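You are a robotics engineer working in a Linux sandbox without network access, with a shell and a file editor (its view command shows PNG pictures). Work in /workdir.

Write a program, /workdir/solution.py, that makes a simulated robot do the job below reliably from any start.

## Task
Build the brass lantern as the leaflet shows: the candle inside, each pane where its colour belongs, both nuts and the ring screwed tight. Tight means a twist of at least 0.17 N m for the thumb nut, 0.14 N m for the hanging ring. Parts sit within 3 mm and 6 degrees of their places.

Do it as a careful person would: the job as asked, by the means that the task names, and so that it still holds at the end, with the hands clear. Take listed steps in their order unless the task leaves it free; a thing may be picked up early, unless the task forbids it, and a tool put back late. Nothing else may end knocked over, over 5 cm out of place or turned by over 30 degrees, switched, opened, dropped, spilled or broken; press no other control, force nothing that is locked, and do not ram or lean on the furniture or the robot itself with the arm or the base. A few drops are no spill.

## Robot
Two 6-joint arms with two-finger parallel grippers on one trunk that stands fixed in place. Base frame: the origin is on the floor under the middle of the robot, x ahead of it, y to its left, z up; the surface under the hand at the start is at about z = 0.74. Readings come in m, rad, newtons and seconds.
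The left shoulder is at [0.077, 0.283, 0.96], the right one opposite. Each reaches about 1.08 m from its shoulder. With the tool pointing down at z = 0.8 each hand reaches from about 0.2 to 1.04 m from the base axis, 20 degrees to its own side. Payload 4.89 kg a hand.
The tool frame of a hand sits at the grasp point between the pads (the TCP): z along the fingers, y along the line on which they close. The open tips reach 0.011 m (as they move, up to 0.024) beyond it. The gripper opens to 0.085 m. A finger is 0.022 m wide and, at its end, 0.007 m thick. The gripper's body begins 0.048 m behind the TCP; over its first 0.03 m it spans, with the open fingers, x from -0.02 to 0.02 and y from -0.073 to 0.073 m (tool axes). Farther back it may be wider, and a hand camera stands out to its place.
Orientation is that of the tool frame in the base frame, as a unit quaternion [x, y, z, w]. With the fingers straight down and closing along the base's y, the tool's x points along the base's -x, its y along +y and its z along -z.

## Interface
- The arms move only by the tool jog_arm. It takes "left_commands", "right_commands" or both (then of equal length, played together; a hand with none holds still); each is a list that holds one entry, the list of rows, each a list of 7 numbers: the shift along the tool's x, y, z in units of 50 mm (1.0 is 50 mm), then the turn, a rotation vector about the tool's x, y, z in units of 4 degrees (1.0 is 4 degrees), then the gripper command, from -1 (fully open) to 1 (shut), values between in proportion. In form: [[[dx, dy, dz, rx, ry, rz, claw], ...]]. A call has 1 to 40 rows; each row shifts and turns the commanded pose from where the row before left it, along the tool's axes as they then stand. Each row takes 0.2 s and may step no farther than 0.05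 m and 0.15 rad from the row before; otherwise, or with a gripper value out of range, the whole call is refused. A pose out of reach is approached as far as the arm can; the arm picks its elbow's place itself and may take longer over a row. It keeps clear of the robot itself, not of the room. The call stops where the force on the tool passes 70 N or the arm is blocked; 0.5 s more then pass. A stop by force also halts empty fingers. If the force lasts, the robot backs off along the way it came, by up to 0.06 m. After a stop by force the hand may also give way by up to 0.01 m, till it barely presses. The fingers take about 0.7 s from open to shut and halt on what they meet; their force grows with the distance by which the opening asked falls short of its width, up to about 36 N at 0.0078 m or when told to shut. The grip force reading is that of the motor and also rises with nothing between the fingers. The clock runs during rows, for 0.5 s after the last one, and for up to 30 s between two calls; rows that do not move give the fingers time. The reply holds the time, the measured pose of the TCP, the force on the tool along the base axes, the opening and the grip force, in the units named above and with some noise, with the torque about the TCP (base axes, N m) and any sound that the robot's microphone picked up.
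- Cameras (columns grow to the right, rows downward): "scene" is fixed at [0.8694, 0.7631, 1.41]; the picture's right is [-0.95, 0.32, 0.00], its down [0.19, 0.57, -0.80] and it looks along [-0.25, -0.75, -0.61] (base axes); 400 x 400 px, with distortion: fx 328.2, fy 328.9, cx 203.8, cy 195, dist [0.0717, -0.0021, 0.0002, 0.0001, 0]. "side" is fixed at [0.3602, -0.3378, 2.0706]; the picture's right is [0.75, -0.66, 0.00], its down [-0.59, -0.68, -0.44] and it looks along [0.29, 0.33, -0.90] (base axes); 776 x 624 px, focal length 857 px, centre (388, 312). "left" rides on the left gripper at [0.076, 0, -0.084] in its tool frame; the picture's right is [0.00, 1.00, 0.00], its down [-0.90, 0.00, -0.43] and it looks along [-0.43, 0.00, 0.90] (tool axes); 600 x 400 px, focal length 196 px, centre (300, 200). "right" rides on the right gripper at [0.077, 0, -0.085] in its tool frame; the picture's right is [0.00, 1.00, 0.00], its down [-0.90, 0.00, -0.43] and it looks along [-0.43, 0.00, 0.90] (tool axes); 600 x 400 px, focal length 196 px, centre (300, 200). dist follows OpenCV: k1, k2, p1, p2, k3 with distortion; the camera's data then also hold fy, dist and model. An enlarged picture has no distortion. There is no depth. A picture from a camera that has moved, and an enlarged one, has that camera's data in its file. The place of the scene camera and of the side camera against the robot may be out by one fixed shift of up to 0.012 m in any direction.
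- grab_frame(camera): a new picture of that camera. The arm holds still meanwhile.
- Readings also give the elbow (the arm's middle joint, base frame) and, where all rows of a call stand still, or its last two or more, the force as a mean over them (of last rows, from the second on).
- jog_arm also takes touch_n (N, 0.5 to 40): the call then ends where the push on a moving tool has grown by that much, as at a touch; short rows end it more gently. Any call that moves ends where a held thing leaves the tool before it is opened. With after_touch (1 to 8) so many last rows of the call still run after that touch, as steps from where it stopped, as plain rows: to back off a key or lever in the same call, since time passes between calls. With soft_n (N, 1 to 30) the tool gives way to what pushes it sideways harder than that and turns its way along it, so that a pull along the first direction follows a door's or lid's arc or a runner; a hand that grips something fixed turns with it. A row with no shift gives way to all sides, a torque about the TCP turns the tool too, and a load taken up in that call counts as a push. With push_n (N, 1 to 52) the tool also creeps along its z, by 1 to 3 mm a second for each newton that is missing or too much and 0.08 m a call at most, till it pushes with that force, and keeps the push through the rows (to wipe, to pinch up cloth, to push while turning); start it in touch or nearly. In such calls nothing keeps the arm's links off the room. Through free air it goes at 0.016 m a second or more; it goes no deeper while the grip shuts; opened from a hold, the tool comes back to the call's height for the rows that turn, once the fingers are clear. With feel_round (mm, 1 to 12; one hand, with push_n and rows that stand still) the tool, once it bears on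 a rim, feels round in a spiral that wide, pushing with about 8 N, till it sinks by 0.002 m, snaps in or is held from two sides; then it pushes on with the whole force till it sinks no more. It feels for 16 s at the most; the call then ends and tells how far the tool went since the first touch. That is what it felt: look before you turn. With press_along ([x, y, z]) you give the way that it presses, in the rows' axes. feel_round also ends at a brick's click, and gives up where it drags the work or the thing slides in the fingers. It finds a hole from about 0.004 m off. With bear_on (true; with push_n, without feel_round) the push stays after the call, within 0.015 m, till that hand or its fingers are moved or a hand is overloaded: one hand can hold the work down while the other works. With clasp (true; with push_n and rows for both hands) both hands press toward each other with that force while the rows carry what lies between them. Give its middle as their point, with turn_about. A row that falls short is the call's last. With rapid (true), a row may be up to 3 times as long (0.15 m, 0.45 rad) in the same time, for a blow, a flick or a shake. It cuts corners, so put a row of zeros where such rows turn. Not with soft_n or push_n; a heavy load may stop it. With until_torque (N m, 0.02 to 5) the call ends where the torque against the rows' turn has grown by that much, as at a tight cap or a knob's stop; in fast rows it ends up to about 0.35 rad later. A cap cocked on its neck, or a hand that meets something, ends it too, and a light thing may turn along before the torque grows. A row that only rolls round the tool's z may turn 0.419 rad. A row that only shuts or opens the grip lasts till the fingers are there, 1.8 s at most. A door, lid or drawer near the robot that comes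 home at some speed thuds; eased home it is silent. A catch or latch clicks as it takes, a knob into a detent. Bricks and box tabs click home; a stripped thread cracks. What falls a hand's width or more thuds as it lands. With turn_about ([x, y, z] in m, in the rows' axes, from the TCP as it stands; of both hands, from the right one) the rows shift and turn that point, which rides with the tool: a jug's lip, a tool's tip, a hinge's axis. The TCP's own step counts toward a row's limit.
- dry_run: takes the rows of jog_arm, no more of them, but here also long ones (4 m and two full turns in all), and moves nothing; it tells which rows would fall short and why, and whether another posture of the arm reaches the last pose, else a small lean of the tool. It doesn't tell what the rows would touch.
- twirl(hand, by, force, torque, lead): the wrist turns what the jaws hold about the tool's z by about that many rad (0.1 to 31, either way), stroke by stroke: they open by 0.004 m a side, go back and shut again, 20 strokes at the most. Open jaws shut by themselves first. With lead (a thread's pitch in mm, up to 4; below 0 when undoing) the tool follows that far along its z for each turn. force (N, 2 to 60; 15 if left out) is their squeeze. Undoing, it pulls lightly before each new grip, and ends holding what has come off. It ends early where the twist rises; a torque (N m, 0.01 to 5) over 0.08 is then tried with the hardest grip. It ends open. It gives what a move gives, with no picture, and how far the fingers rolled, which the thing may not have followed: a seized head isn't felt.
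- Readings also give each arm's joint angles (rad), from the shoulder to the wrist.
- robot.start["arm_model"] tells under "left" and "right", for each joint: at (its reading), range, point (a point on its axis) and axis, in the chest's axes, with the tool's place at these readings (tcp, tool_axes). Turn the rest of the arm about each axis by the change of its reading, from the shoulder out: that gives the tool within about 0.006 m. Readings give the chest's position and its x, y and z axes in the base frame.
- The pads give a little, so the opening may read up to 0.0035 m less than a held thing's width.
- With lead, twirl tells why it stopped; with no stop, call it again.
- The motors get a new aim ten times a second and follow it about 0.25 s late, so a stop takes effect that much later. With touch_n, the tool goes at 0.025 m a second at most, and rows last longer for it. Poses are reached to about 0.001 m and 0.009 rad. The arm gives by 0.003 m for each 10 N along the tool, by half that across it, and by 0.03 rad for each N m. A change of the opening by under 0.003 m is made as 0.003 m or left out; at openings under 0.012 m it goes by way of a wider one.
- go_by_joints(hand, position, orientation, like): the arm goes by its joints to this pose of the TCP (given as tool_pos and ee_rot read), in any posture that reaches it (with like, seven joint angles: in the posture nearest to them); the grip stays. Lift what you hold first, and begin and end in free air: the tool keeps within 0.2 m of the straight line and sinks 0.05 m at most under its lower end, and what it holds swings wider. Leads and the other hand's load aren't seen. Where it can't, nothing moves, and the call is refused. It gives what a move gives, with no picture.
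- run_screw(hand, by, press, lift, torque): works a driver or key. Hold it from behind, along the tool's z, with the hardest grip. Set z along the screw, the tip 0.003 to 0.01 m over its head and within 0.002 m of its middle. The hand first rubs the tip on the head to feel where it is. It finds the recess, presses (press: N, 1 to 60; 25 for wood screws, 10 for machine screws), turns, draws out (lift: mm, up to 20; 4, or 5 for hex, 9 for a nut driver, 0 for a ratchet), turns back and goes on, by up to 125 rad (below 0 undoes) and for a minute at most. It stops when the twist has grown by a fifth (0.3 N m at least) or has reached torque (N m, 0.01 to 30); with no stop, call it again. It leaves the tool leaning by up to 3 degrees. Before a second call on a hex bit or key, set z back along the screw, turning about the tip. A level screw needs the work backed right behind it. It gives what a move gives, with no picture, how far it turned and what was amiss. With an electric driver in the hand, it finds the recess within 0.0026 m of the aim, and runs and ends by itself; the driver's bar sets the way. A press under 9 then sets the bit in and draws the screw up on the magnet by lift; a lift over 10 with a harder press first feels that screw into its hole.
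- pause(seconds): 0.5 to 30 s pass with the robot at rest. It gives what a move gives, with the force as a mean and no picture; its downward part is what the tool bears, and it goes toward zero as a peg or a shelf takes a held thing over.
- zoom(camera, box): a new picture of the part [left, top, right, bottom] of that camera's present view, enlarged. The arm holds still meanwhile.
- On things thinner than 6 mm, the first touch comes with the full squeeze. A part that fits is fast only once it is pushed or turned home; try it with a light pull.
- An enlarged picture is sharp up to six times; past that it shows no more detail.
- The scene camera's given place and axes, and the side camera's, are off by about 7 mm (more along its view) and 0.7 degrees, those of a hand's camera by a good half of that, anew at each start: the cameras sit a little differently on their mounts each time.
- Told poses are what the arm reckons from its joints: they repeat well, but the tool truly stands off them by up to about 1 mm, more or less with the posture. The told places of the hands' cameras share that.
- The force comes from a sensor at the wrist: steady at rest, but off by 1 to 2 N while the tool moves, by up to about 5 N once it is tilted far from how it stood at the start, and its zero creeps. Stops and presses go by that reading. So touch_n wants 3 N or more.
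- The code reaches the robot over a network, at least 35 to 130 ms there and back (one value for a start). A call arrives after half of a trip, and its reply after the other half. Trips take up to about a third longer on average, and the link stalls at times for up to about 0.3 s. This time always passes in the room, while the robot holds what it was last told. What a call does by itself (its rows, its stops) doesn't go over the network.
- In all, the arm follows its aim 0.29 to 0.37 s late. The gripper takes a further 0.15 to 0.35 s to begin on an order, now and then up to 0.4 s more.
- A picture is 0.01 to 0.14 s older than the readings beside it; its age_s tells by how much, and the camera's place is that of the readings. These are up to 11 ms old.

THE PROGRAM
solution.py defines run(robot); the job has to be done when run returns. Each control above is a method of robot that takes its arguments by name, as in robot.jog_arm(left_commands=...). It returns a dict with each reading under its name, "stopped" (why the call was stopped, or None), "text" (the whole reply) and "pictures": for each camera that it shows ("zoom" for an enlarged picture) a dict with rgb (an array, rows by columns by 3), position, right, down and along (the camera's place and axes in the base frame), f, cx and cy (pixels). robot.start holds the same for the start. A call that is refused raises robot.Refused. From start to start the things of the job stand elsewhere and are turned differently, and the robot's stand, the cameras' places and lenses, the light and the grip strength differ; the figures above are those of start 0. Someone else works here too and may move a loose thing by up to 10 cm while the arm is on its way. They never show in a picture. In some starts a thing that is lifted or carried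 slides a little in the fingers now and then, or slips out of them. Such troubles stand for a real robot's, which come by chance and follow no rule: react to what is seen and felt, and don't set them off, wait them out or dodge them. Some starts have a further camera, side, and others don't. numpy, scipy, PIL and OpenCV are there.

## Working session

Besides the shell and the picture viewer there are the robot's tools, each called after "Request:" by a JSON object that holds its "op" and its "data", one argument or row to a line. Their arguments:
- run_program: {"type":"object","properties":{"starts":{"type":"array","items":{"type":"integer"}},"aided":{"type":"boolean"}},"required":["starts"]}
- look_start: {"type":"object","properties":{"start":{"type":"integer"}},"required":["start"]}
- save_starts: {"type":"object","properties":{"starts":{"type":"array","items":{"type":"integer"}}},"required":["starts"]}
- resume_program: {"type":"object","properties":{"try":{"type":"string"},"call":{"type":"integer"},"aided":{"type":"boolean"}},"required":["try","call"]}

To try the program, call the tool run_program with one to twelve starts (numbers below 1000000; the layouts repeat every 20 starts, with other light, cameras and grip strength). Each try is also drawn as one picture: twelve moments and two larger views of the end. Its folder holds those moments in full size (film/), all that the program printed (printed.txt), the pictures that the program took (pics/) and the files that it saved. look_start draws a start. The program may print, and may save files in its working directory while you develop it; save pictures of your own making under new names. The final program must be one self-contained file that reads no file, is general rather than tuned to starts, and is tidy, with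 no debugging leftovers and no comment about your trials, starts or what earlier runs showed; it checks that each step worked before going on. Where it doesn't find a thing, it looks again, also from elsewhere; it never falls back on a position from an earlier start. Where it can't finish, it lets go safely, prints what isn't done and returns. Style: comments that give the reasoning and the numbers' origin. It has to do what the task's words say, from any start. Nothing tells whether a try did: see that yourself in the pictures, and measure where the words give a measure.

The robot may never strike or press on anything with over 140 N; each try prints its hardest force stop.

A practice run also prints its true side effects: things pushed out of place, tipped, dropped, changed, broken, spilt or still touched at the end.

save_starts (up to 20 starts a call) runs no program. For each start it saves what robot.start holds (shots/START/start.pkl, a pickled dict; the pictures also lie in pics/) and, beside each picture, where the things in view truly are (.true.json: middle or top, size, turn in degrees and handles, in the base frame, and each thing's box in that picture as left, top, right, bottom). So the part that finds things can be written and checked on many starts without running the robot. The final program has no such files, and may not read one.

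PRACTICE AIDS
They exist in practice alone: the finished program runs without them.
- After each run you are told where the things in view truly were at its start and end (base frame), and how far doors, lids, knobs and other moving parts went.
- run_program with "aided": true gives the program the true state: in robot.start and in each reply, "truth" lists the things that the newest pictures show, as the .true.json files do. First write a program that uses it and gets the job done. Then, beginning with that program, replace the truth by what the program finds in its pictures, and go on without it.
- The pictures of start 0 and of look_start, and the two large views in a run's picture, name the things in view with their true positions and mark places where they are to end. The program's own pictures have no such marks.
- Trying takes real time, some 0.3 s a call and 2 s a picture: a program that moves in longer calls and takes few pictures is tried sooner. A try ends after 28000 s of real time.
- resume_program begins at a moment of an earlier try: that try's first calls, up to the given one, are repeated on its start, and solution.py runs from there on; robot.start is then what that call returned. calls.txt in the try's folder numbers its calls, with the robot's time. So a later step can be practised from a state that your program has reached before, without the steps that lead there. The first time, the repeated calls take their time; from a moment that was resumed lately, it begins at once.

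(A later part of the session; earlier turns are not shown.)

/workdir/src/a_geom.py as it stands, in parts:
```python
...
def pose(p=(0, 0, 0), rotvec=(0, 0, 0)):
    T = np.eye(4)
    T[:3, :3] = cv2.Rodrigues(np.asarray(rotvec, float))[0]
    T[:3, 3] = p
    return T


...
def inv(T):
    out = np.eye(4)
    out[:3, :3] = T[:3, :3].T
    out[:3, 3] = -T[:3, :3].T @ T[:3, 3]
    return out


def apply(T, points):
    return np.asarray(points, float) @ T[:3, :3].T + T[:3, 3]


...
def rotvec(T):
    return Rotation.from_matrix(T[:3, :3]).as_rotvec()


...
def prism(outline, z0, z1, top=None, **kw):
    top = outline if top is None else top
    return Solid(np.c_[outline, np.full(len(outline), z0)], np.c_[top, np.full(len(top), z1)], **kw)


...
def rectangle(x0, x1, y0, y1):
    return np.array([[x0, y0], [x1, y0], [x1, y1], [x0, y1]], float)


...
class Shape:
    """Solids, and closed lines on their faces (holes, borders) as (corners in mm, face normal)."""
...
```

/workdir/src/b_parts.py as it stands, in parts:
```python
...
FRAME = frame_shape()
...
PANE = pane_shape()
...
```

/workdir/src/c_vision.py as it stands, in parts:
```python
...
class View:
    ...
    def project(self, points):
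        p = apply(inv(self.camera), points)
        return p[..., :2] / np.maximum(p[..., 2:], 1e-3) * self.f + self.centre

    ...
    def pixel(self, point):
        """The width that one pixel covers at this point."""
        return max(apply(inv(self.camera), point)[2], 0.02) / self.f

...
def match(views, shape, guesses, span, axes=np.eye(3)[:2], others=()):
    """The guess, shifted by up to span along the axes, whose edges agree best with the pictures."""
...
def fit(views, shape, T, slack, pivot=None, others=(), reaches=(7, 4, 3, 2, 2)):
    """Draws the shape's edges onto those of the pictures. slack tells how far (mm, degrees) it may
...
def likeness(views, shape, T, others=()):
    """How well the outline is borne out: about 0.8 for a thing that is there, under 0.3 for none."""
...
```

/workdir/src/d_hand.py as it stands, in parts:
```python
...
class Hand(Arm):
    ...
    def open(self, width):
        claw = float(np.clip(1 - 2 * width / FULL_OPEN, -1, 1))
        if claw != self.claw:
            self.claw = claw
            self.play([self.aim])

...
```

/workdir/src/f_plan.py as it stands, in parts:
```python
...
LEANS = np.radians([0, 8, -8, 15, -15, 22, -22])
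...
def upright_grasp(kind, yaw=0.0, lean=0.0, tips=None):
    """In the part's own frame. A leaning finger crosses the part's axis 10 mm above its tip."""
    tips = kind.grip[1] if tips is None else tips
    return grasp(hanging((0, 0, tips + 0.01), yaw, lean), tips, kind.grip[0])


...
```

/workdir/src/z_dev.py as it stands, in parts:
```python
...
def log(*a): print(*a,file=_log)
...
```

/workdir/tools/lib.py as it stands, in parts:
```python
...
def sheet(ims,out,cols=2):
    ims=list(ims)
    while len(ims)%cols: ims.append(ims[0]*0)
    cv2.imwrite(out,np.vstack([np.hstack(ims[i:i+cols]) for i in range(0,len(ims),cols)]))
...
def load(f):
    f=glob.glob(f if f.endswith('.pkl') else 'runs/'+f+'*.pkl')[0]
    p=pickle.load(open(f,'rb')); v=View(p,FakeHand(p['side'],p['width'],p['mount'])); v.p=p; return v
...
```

View /workdir/v/a.png

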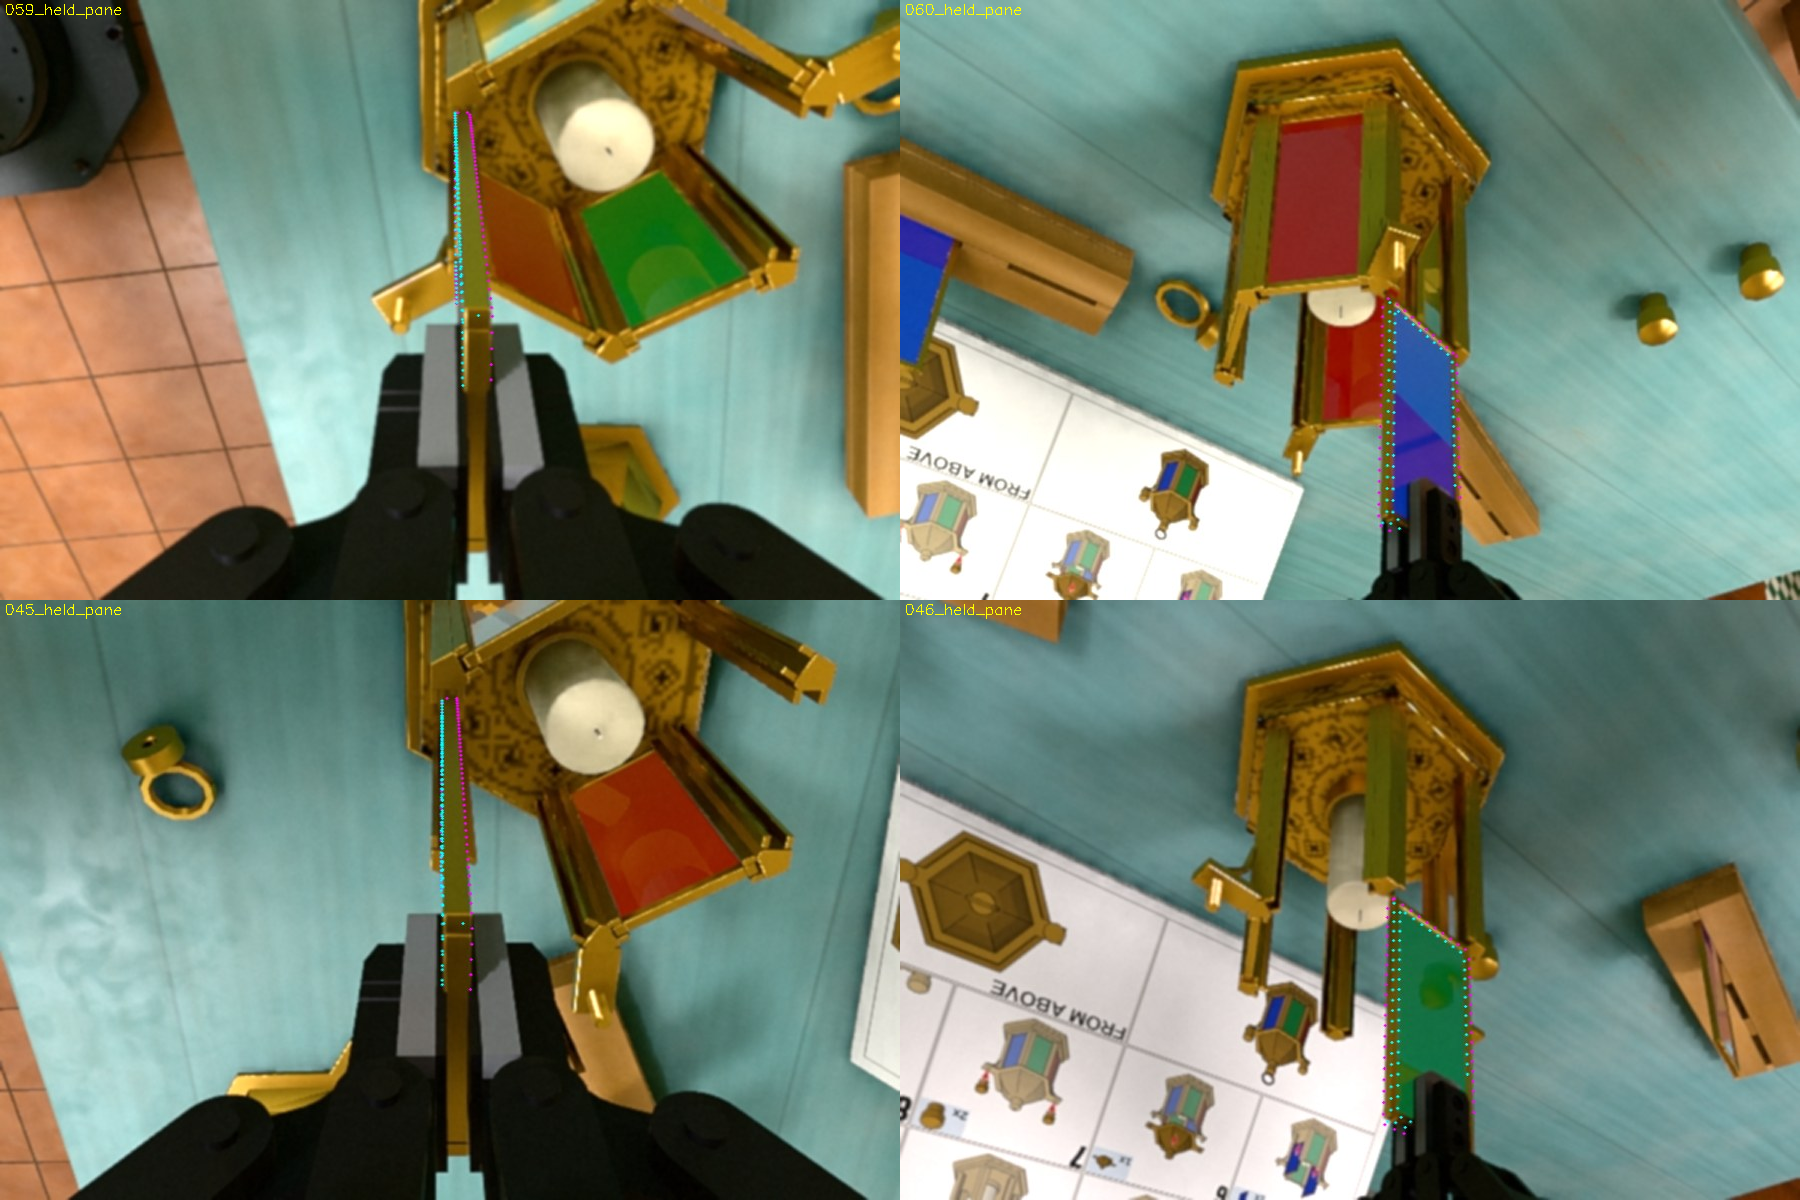

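```bash
cd /workdir; rm -rf runs/013_start3[28]/pics/ 2>/dev/null; cat > /tmp/a.py <<'E'
exec(open('/workdir/tools/lib.py').read())
ims=[]
for f in ['013_start28/058','013_start23/044','013_start32/029','013_start38/086','013_start32/018','013_start38/052']:
    v=load(f); own=load(f[:-3]+'%03d'%(int(f[-3:])-1))
    p=apply(own.tool,(0,0,0.108))
    u=np.rint(v.project(p)).astype(int); im=np.pad(v.p['rgb'][...,::-1],((100,100),(100,100),(0,0)))
    c=im[u[1]+100-30:u[1]+100+70,u[0]+100-50:u[0]+100+50]
    ims.append(cv2.resize(cv2.convertScaleAbs(c,alpha=1.3),None,fx=6,fy=6,interpolation=cv2.INTER_CUBIC)); print(v.pixel(p),v.size)
sheet(ims,'v/a.png',3)
E
python3 /tmp/a.py
```

```text
0.0006699706077745136 [600 400]
0.0006735257057744853 [600 400]
0.0008801664542095045 [600 400]
0.0008805397751639536 [600 400]
0.000900716019602109 [600 400]
0.0009054163690294608 [600 400]
```

View /workdir/v/a.png

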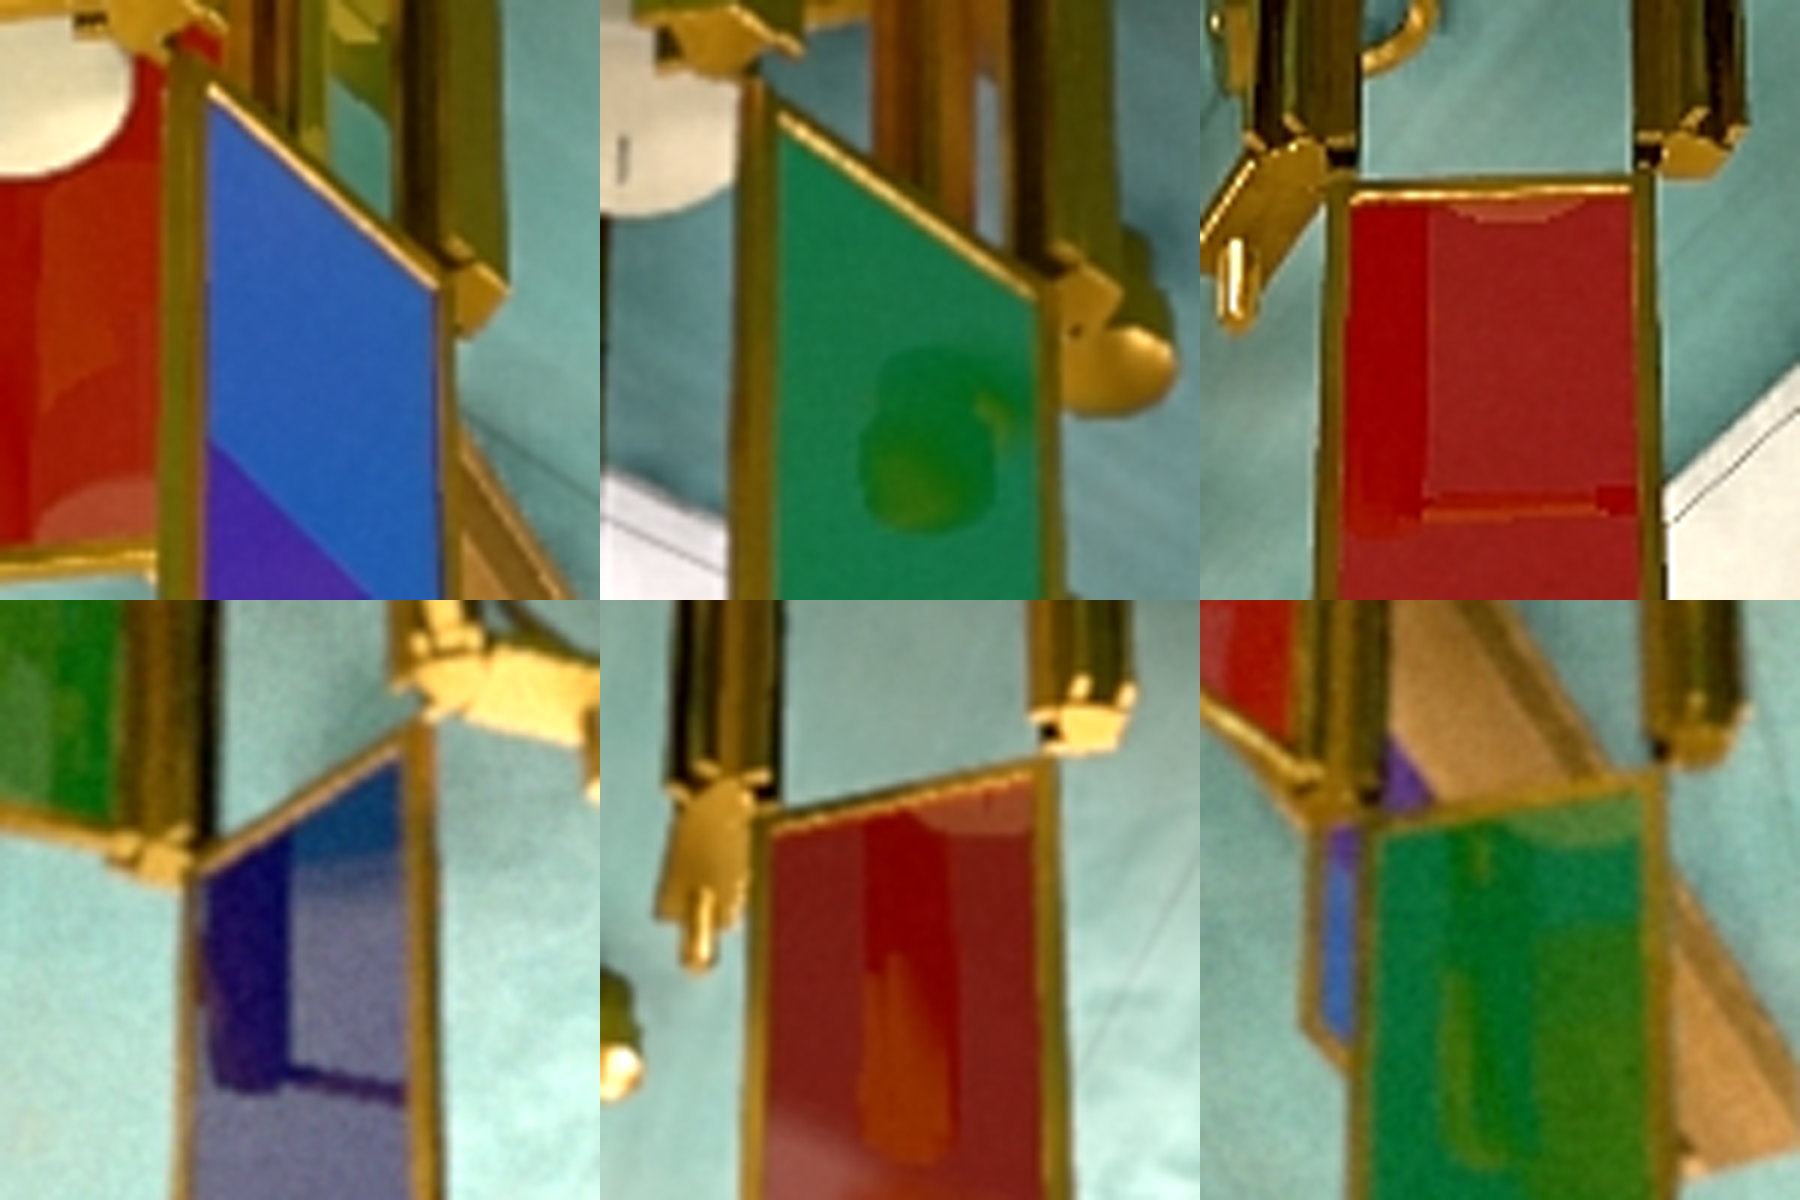

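```bash
cd /workdir; cat > /tmp/a.py <<'E'
exec(open('/workdir/tools/lib.py').read())
ims=[]
for f in ['013_start32/028','013_start32/032','013_start23/039','013_start38/066']:
    v=load(f); p=apply(v.tool,(0.024,0,0.065))
    u=np.rint(v.project(p)).astype(int); im=np.pad(v.p['rgb'][...,::-1],((150,150),(100,100),(0,0)))
    c=im[u[1]+150-90:u[1]+150+150,u[0]+100-40:u[0]+100+40]
    ims.append(cv2.resize(cv2.convertScaleAbs(c,alpha=1.3),None,fx=5,fy=5,interpolation=cv2.INTER_CUBIC)); print(v.pixel(p),v.hand.mount[:3,3]*1000)
sheet(ims,'v/a.png',4)
E
python3 /tmp/a.py
```

```text
0.00034766531502352505 [ 73.77  -3.96 -82.79]
0.00034766531502352456 [ 73.77  -3.96 -82.79]
0.0003218852412283215 [ 79.76  -2.3  -87.52]
0.0003203164946583828 [ 76.91   0.48 -88.05]
```

View /workdir/v/a.png

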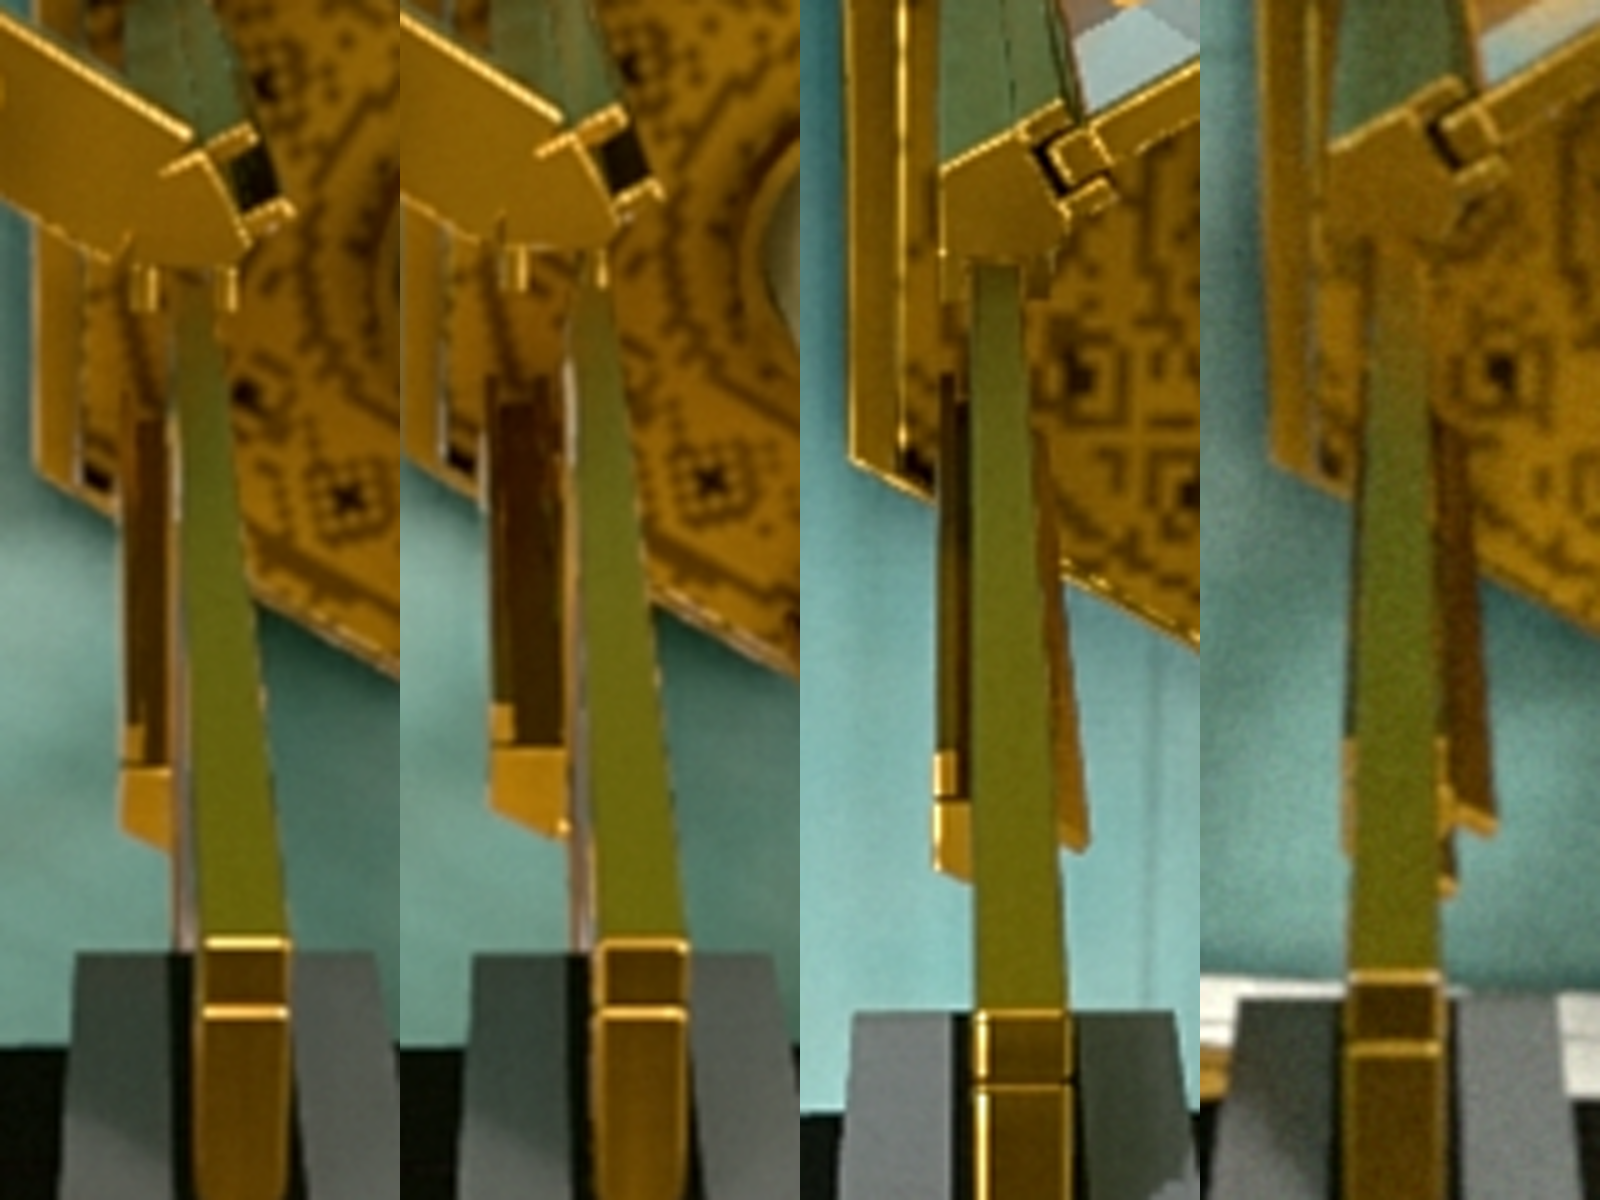

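```bash
cd /workdir; cat > /tmp/h.py <<'E'
exec(open('/workdir/tools/lib.py').read())
import sys,re
def pane2(g):
    def bar(x0,x1,z0,z1,y=2,**kw): return prism(rectangle(x0,x1,-y,y),z0,z1,**kw)
    glass=rectangle(-20.5,20.5,3.5,104.5)
    return Shape([bar(-24,-20.5,0,108),bar(20.5,24,0,108),bar(-20.5,20.5,0,3.5),bar(-20.5,20.5,104.5,108),bar(-20.5,20.5,3.5,104.5,g,drawn=False)],
      [(np.c_[glass[:,0],np.full(4,g*s),glass[:,1]],(0,s,0)) for s in(1,-1)])
def cases(run):
    L=open(f'runs/{run}/log.txt').read().split('\n'); grp=0
    for i,l in enumerate(L):
        if l.startswith('PLAN'): grp+=1
        if l.startswith('HELD') and 'pane' in l:
            n=int(l.split()[1][:3]); yield grp,f'{run}/{n-2:03d}',f'{run}/{n-1:03d}'
def setup(a,b):
    own=load(a); side=load(b); F=own.p['poses'][0]; G=side.p['poses'][0]; side.tool=F@inv(G)@side.tool
    ln=LEANS[np.abs(LEANS-np.arcsin(own.tool[2,0])).argmin()]
    cand=[inv(upright_grasp(pane,0,l)) for l in (ln,-ln)]; H=max(cand,key=lambda H:(own.tool@H)[2,2])
    return own,side,F,H
if __name__=='__main__':
  g=float(sys.argv[1]); S=pane2(g) if g<2 else PANE
  for run in sys.argv[2:]:
    cnt={}
    for grp,a,b in cases('013_start'+run):
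        cnt[grp]=cnt.get(grp,0)+1
        if cnt[grp]>4: continue
        own,side,F,H=setup(a,b); T0=own.tool@H; hid=[(FRAME,F),(own.gripper,own.tool)]
        t=time.time()
        T=match([side],S,[own.tool@pose(rotvec=(0,np.radians(d),0))@H for d in(-2,-1,0,1,2)],0.008,own.tool[:3,::2].T,hid)
        M=fit([own,side],S,T,(3,0,3,0,3,0),own.tool,hid,(4,3,2,2))
        Y=fit([own],S,M,(0,.5,0,0,0,0),own.tool,hid,(2,2,2))
        d=lambda T:np.r_[(inv(T0)@T)[[0,2],3]*1000,np.degrees(rotvec(inv(T0)@T))[1]]
        print(a[9:],grp,d(T),d(M),'y %.2f'%((inv(M)@Y)[1,3]*1000),'q %.2f %.2f'%(likeness([own],S,M,hid),likeness([side],S,M,hid)),'%.1fs'%(time.time()-t),flush=True)
E
export OMP_NUM_THREADS=1 OPENBLAS_NUM_THREADS=1; python3 /tmp/h.py 0.5 23 28 32 38 > /tmp/o1 & python3 /tmp/h.py 2 23 28 32 38 > /tmp/o2; wait; paste <(cut -c1-8,28-90 /tmp/o1) <(cut -c28-90 /tmp/o2)
```

```text
23/017 2] [-0.26  0.82  0.37] y 0.16 q 0.75 0.83 0.1s	] [-0.31  0.82  0.41] y 0.11 q 0.70 0.82 0.1s
23/021 2-0.38  0.81  0.43] y -0.13 q 0.77 0.82 0.1s	-0.45  1.02  0.5 ] y -0.12 q 0.70 0.85 0.1s
23/028 3] [-1.3   0.91  0.43] y 0.14 q 0.74 0.96 0.1s	] [-1.27  1.    0.42] y 0.13 q 0.74 0.91 0.1s
23/035 4] [-0.75  2.    0.33] y -0.04 q 0.84 0.80 0.2s	] [-0.31  3.24  0.09] y -0.05 q 0.81 0.76 0.1s
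23/039 457  1.01  0.21] y -0.06 q 0.82 0.75 0.2s	] [-0.86  2.49  0.54] y -0.07 q 0.77 0.78 0.1s
23/043 4] [-0.29  3.25 -0.22] y -0.09 q 0.82 0.76 0.2s	44  3.19  0.05] y -0.09 q 0.78 0.79 0.1s
23/047 4] [-0.86  1.73  0.28] y -0.04 q 0.82 0.78 0.2s	] [-0.76  3.26  0.43] y -0.06 q 0.79 0.74 0.1s
28/017 2 0.04  1.66 -0.12] y -0.05 q 0.71 0.85 0.1s	] [ 0.04  1.6  -0.16] y -0.03 q 0.68 0.86 0.1s
28/024 3] [-1.33  1.03  0.11] y 0.18 q 0.85 0.81 0.1s	] [-1.32  1.24  0.11] y 0.11 q 0.78 0.81 0.1s
28/031 4-0.37 -4.63  0.17] y -0.06 q 0.71 0.88 0.1s	-0.25 -4.78 -0.05] y -0.06 q 0.72 0.90 0.1s
28/035 414 -4.84  0.  ] y -0.03 q 0.72 0.89 0.1s	-0.1  -4.89 -0.1 ] y -0.04 q 0.77 0.89 0.1s
28/042 5-0.33  0.63 -0.11] y 0.11 q 0.87 0.88 0.1s	] [-0.59  0.74  0.21] y 0.14 q 0.86 0.87 0.1s
28/046 5] [-0.51  0.86  0.13] y 0.27 q 0.84 0.83 0.1s	] [-0.53  0.8   0.14] y 0.26 q 0.80 0.83 0.1s
28/053 6] [-0.44  0.2  -0.58] y -0.07 q 0.81 0.73 0.1s	-0.6   0.24 -0.35] y -0.07 q 0.80 0.77 0.1s
28/057 6-0.58 -1.14 -0.38] y -0.03 q 0.78 0.77 0.1s	] [-0.37  0.07 -0.6 ] y -0.06 q 0.77 0.72 0.1s
28/061 6-0.81  0.07  0.07] y 0.06 q 0.83 0.76 0.2s	] [-0.39  0.09 -0.61] y -0.08 q 0.81 0.73 0.1s
28/065 6-0.46  0.22 -0.55] y -0.06 q 0.80 0.74 0.1s	] [-0.23  0.32 -0.63] y -0.05 q 0.81 0.84 0.1s
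32/017 206  1.11 -0.12] y 0.19 q 0.81 0.89 0.1s	48  1.07  0.31] y 0.14 q 0.78 0.92 0.1s
32/024 3-0.88  0.44  0.26] y 0.11 q 0.79 0.95 0.1s	85  0.53  0.24] y 0.12 q 0.78 0.90 0.1s
32/028 3-0.76  0.64  0.17] y 0.12 q 0.72 0.91 0.1s	8   0.64  0.21] y 0.12 q 0.74 0.93 0.1s
32/032 3-0.83  0.54  0.23] y 0.13 q 0.77 0.93 0.1s	] [-0.83  0.64  0.23] y 0.14 q 0.77 0.90 0.1s
32/036 3-0.66  0.43  0.16] y 0.13 q 0.75 0.92 0.1s	69  0.49  0.2 ] y 0.13 q 0.76 0.89 0.1s
32/059 4] [0.37 3.13 0.13] y 0.26 q 0.73 0.87 0.1s	82  0.85 -0.31] y 0.21 q 0.73 0.86 0.1s
32/066 5] [-0.51  0.85  0.09] y 0.06 q 0.79 0.76 0.1s	] [-0.48  1.05  0.07] y 0.06 q 0.82 0.81 0.1s
32/073 6 1.08 -0.13] y 0.20 q 0.69 0.91 0.1s	6 1.5  0.02] y 0.18 q 0.66 0.86 0.1s
32/077 62 1.41 0.06] y 0.16 q 0.70 0.87 0.1s	16  1.78 -0.01] y 0.17 q 0.66 0.84 0.1s
32/084 7] [-1.52  0.73  0.2 ] y 0.11 q 0.84 0.77 0.1s	-1.57  0.75  0.22] y 0.08 q 0.83 0.79 0.1s
32/088 7] [-1.79  0.81  0.3 ] y 0.16 q 0.79 0.81 0.1s	83  0.96  0.29] y 0.12 q 0.80 0.73 0.1s
38/017 2.82 0.41] y 0.08 q 0.67 0.67 0.1s	1 1.66 0.52] y 0.08 q 0.70 0.72 0.1s
38/021 2] [2.62 1.97 0.16] y -0.11 q 0.71 0.73 0.1s	] [ 3.44  1.88 -0.63] y -0.13 q 0.70 0.77 0.1s
38/025 2] [ 3.68  1.32 -0.79] y -0.02 q 0.67 0.73 0.1s	] [ 3.54  1.73 -0.6 ] y -0.03 q 0.67 0.75 0.1s
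38/032 31 1.23 0.23] y 0.25 q 0.75 0.84 0.1s	46  1.19 -0.02] y 0.23 q 0.73 0.84 0.1s
38/036 37 1.19 0.14] y 0.24 q 0.79 0.86 0.1s	51  1.04 -0.15] y 0.22 q 0.80 0.85 0.1s
38/043 4-1.7   1.66  0.38] y -0.05 q 0.69 0.79 0.1s	-1.64  1.73  0.42] y -0.06 q 0.70 0.83 0.1s
38/047 4] [-1.57  1.36  0.45] y 0.17 q 0.70 0.79 0.1s	-1.46  1.78  0.5 ] y 0.12 q 0.64 0.85 0.1s
38/051 4] [-1.89  1.6   0.52] y 0.22 q 0.74 0.78 0.1s	] [-0.94  1.59  0.12] y 0.13 q 0.73 0.82 0.1s
38/055 4] [-1.86  1.56  0.52] y 0.25 q 0.69 0.79 0.1s	] [-0.88  1.79  0.02] y 0.21 q 0.68 0.85 0.1s
38/062 5-2.11  0.44  0.01] y 0.12 q 0.78 0.93 0.1s	-2.19  0.5   0.07] y 0.12 q 0.76 0.94 0.1s
38/066 5-1.86  0.43 -0.11] y 0.05 q 0.73 0.92 0.1s	-1.9   0.69 -0.03] y 0.04 q 0.72 0.88 0.1s
38/070 5] [-2.17  0.72  0.16] y 0.00 q 0.73 0.88 0.1s	-2.14  1.01  0.14] y -0.01 q 0.74 0.88 0.1s
38/074 5-1.94  0.46 -0.07] y -0.05 q 0.72 0.96 0.1s	-2.08  0.75  0.1 ] y -0.04 q 0.72 0.88 0.1s
38/081 6-0.71  1.39  0.01] y 0.15 q 0.73 0.86 0.1s	] [-0.63  1.37 -0.04] y 0.14 q 0.70 0.86 0.1s
38/085 6] [-1.29  1.26  0.6 ] y 0.09 q 0.72 0.82 0.1s	] [-0.63  1.17  0.1 ] y 0.12 q 0.70 0.85 0.1s
38/089 6] [-0.71  1.06  0.09] y 0.24 q 0.69 0.83 0.1s	] [-0.51  1.2  -0.02] y 0.23 q 0.68 0.82 0.1s
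38/096 7] [-0.41  0.47 -0.4 ] y -0.09 q 0.71 0.83 0.1s	] [-0.39  0.33 -0.35] y -0.08 q 0.73 0.78 0.1s
38/100 7] [-0.29  1.31 -0.34] y -0.12 q 0.70 0.84 0.1s	] [-0.28  1.29 -0.31] y -0.11 q 0.71 0.78 0.1s
```

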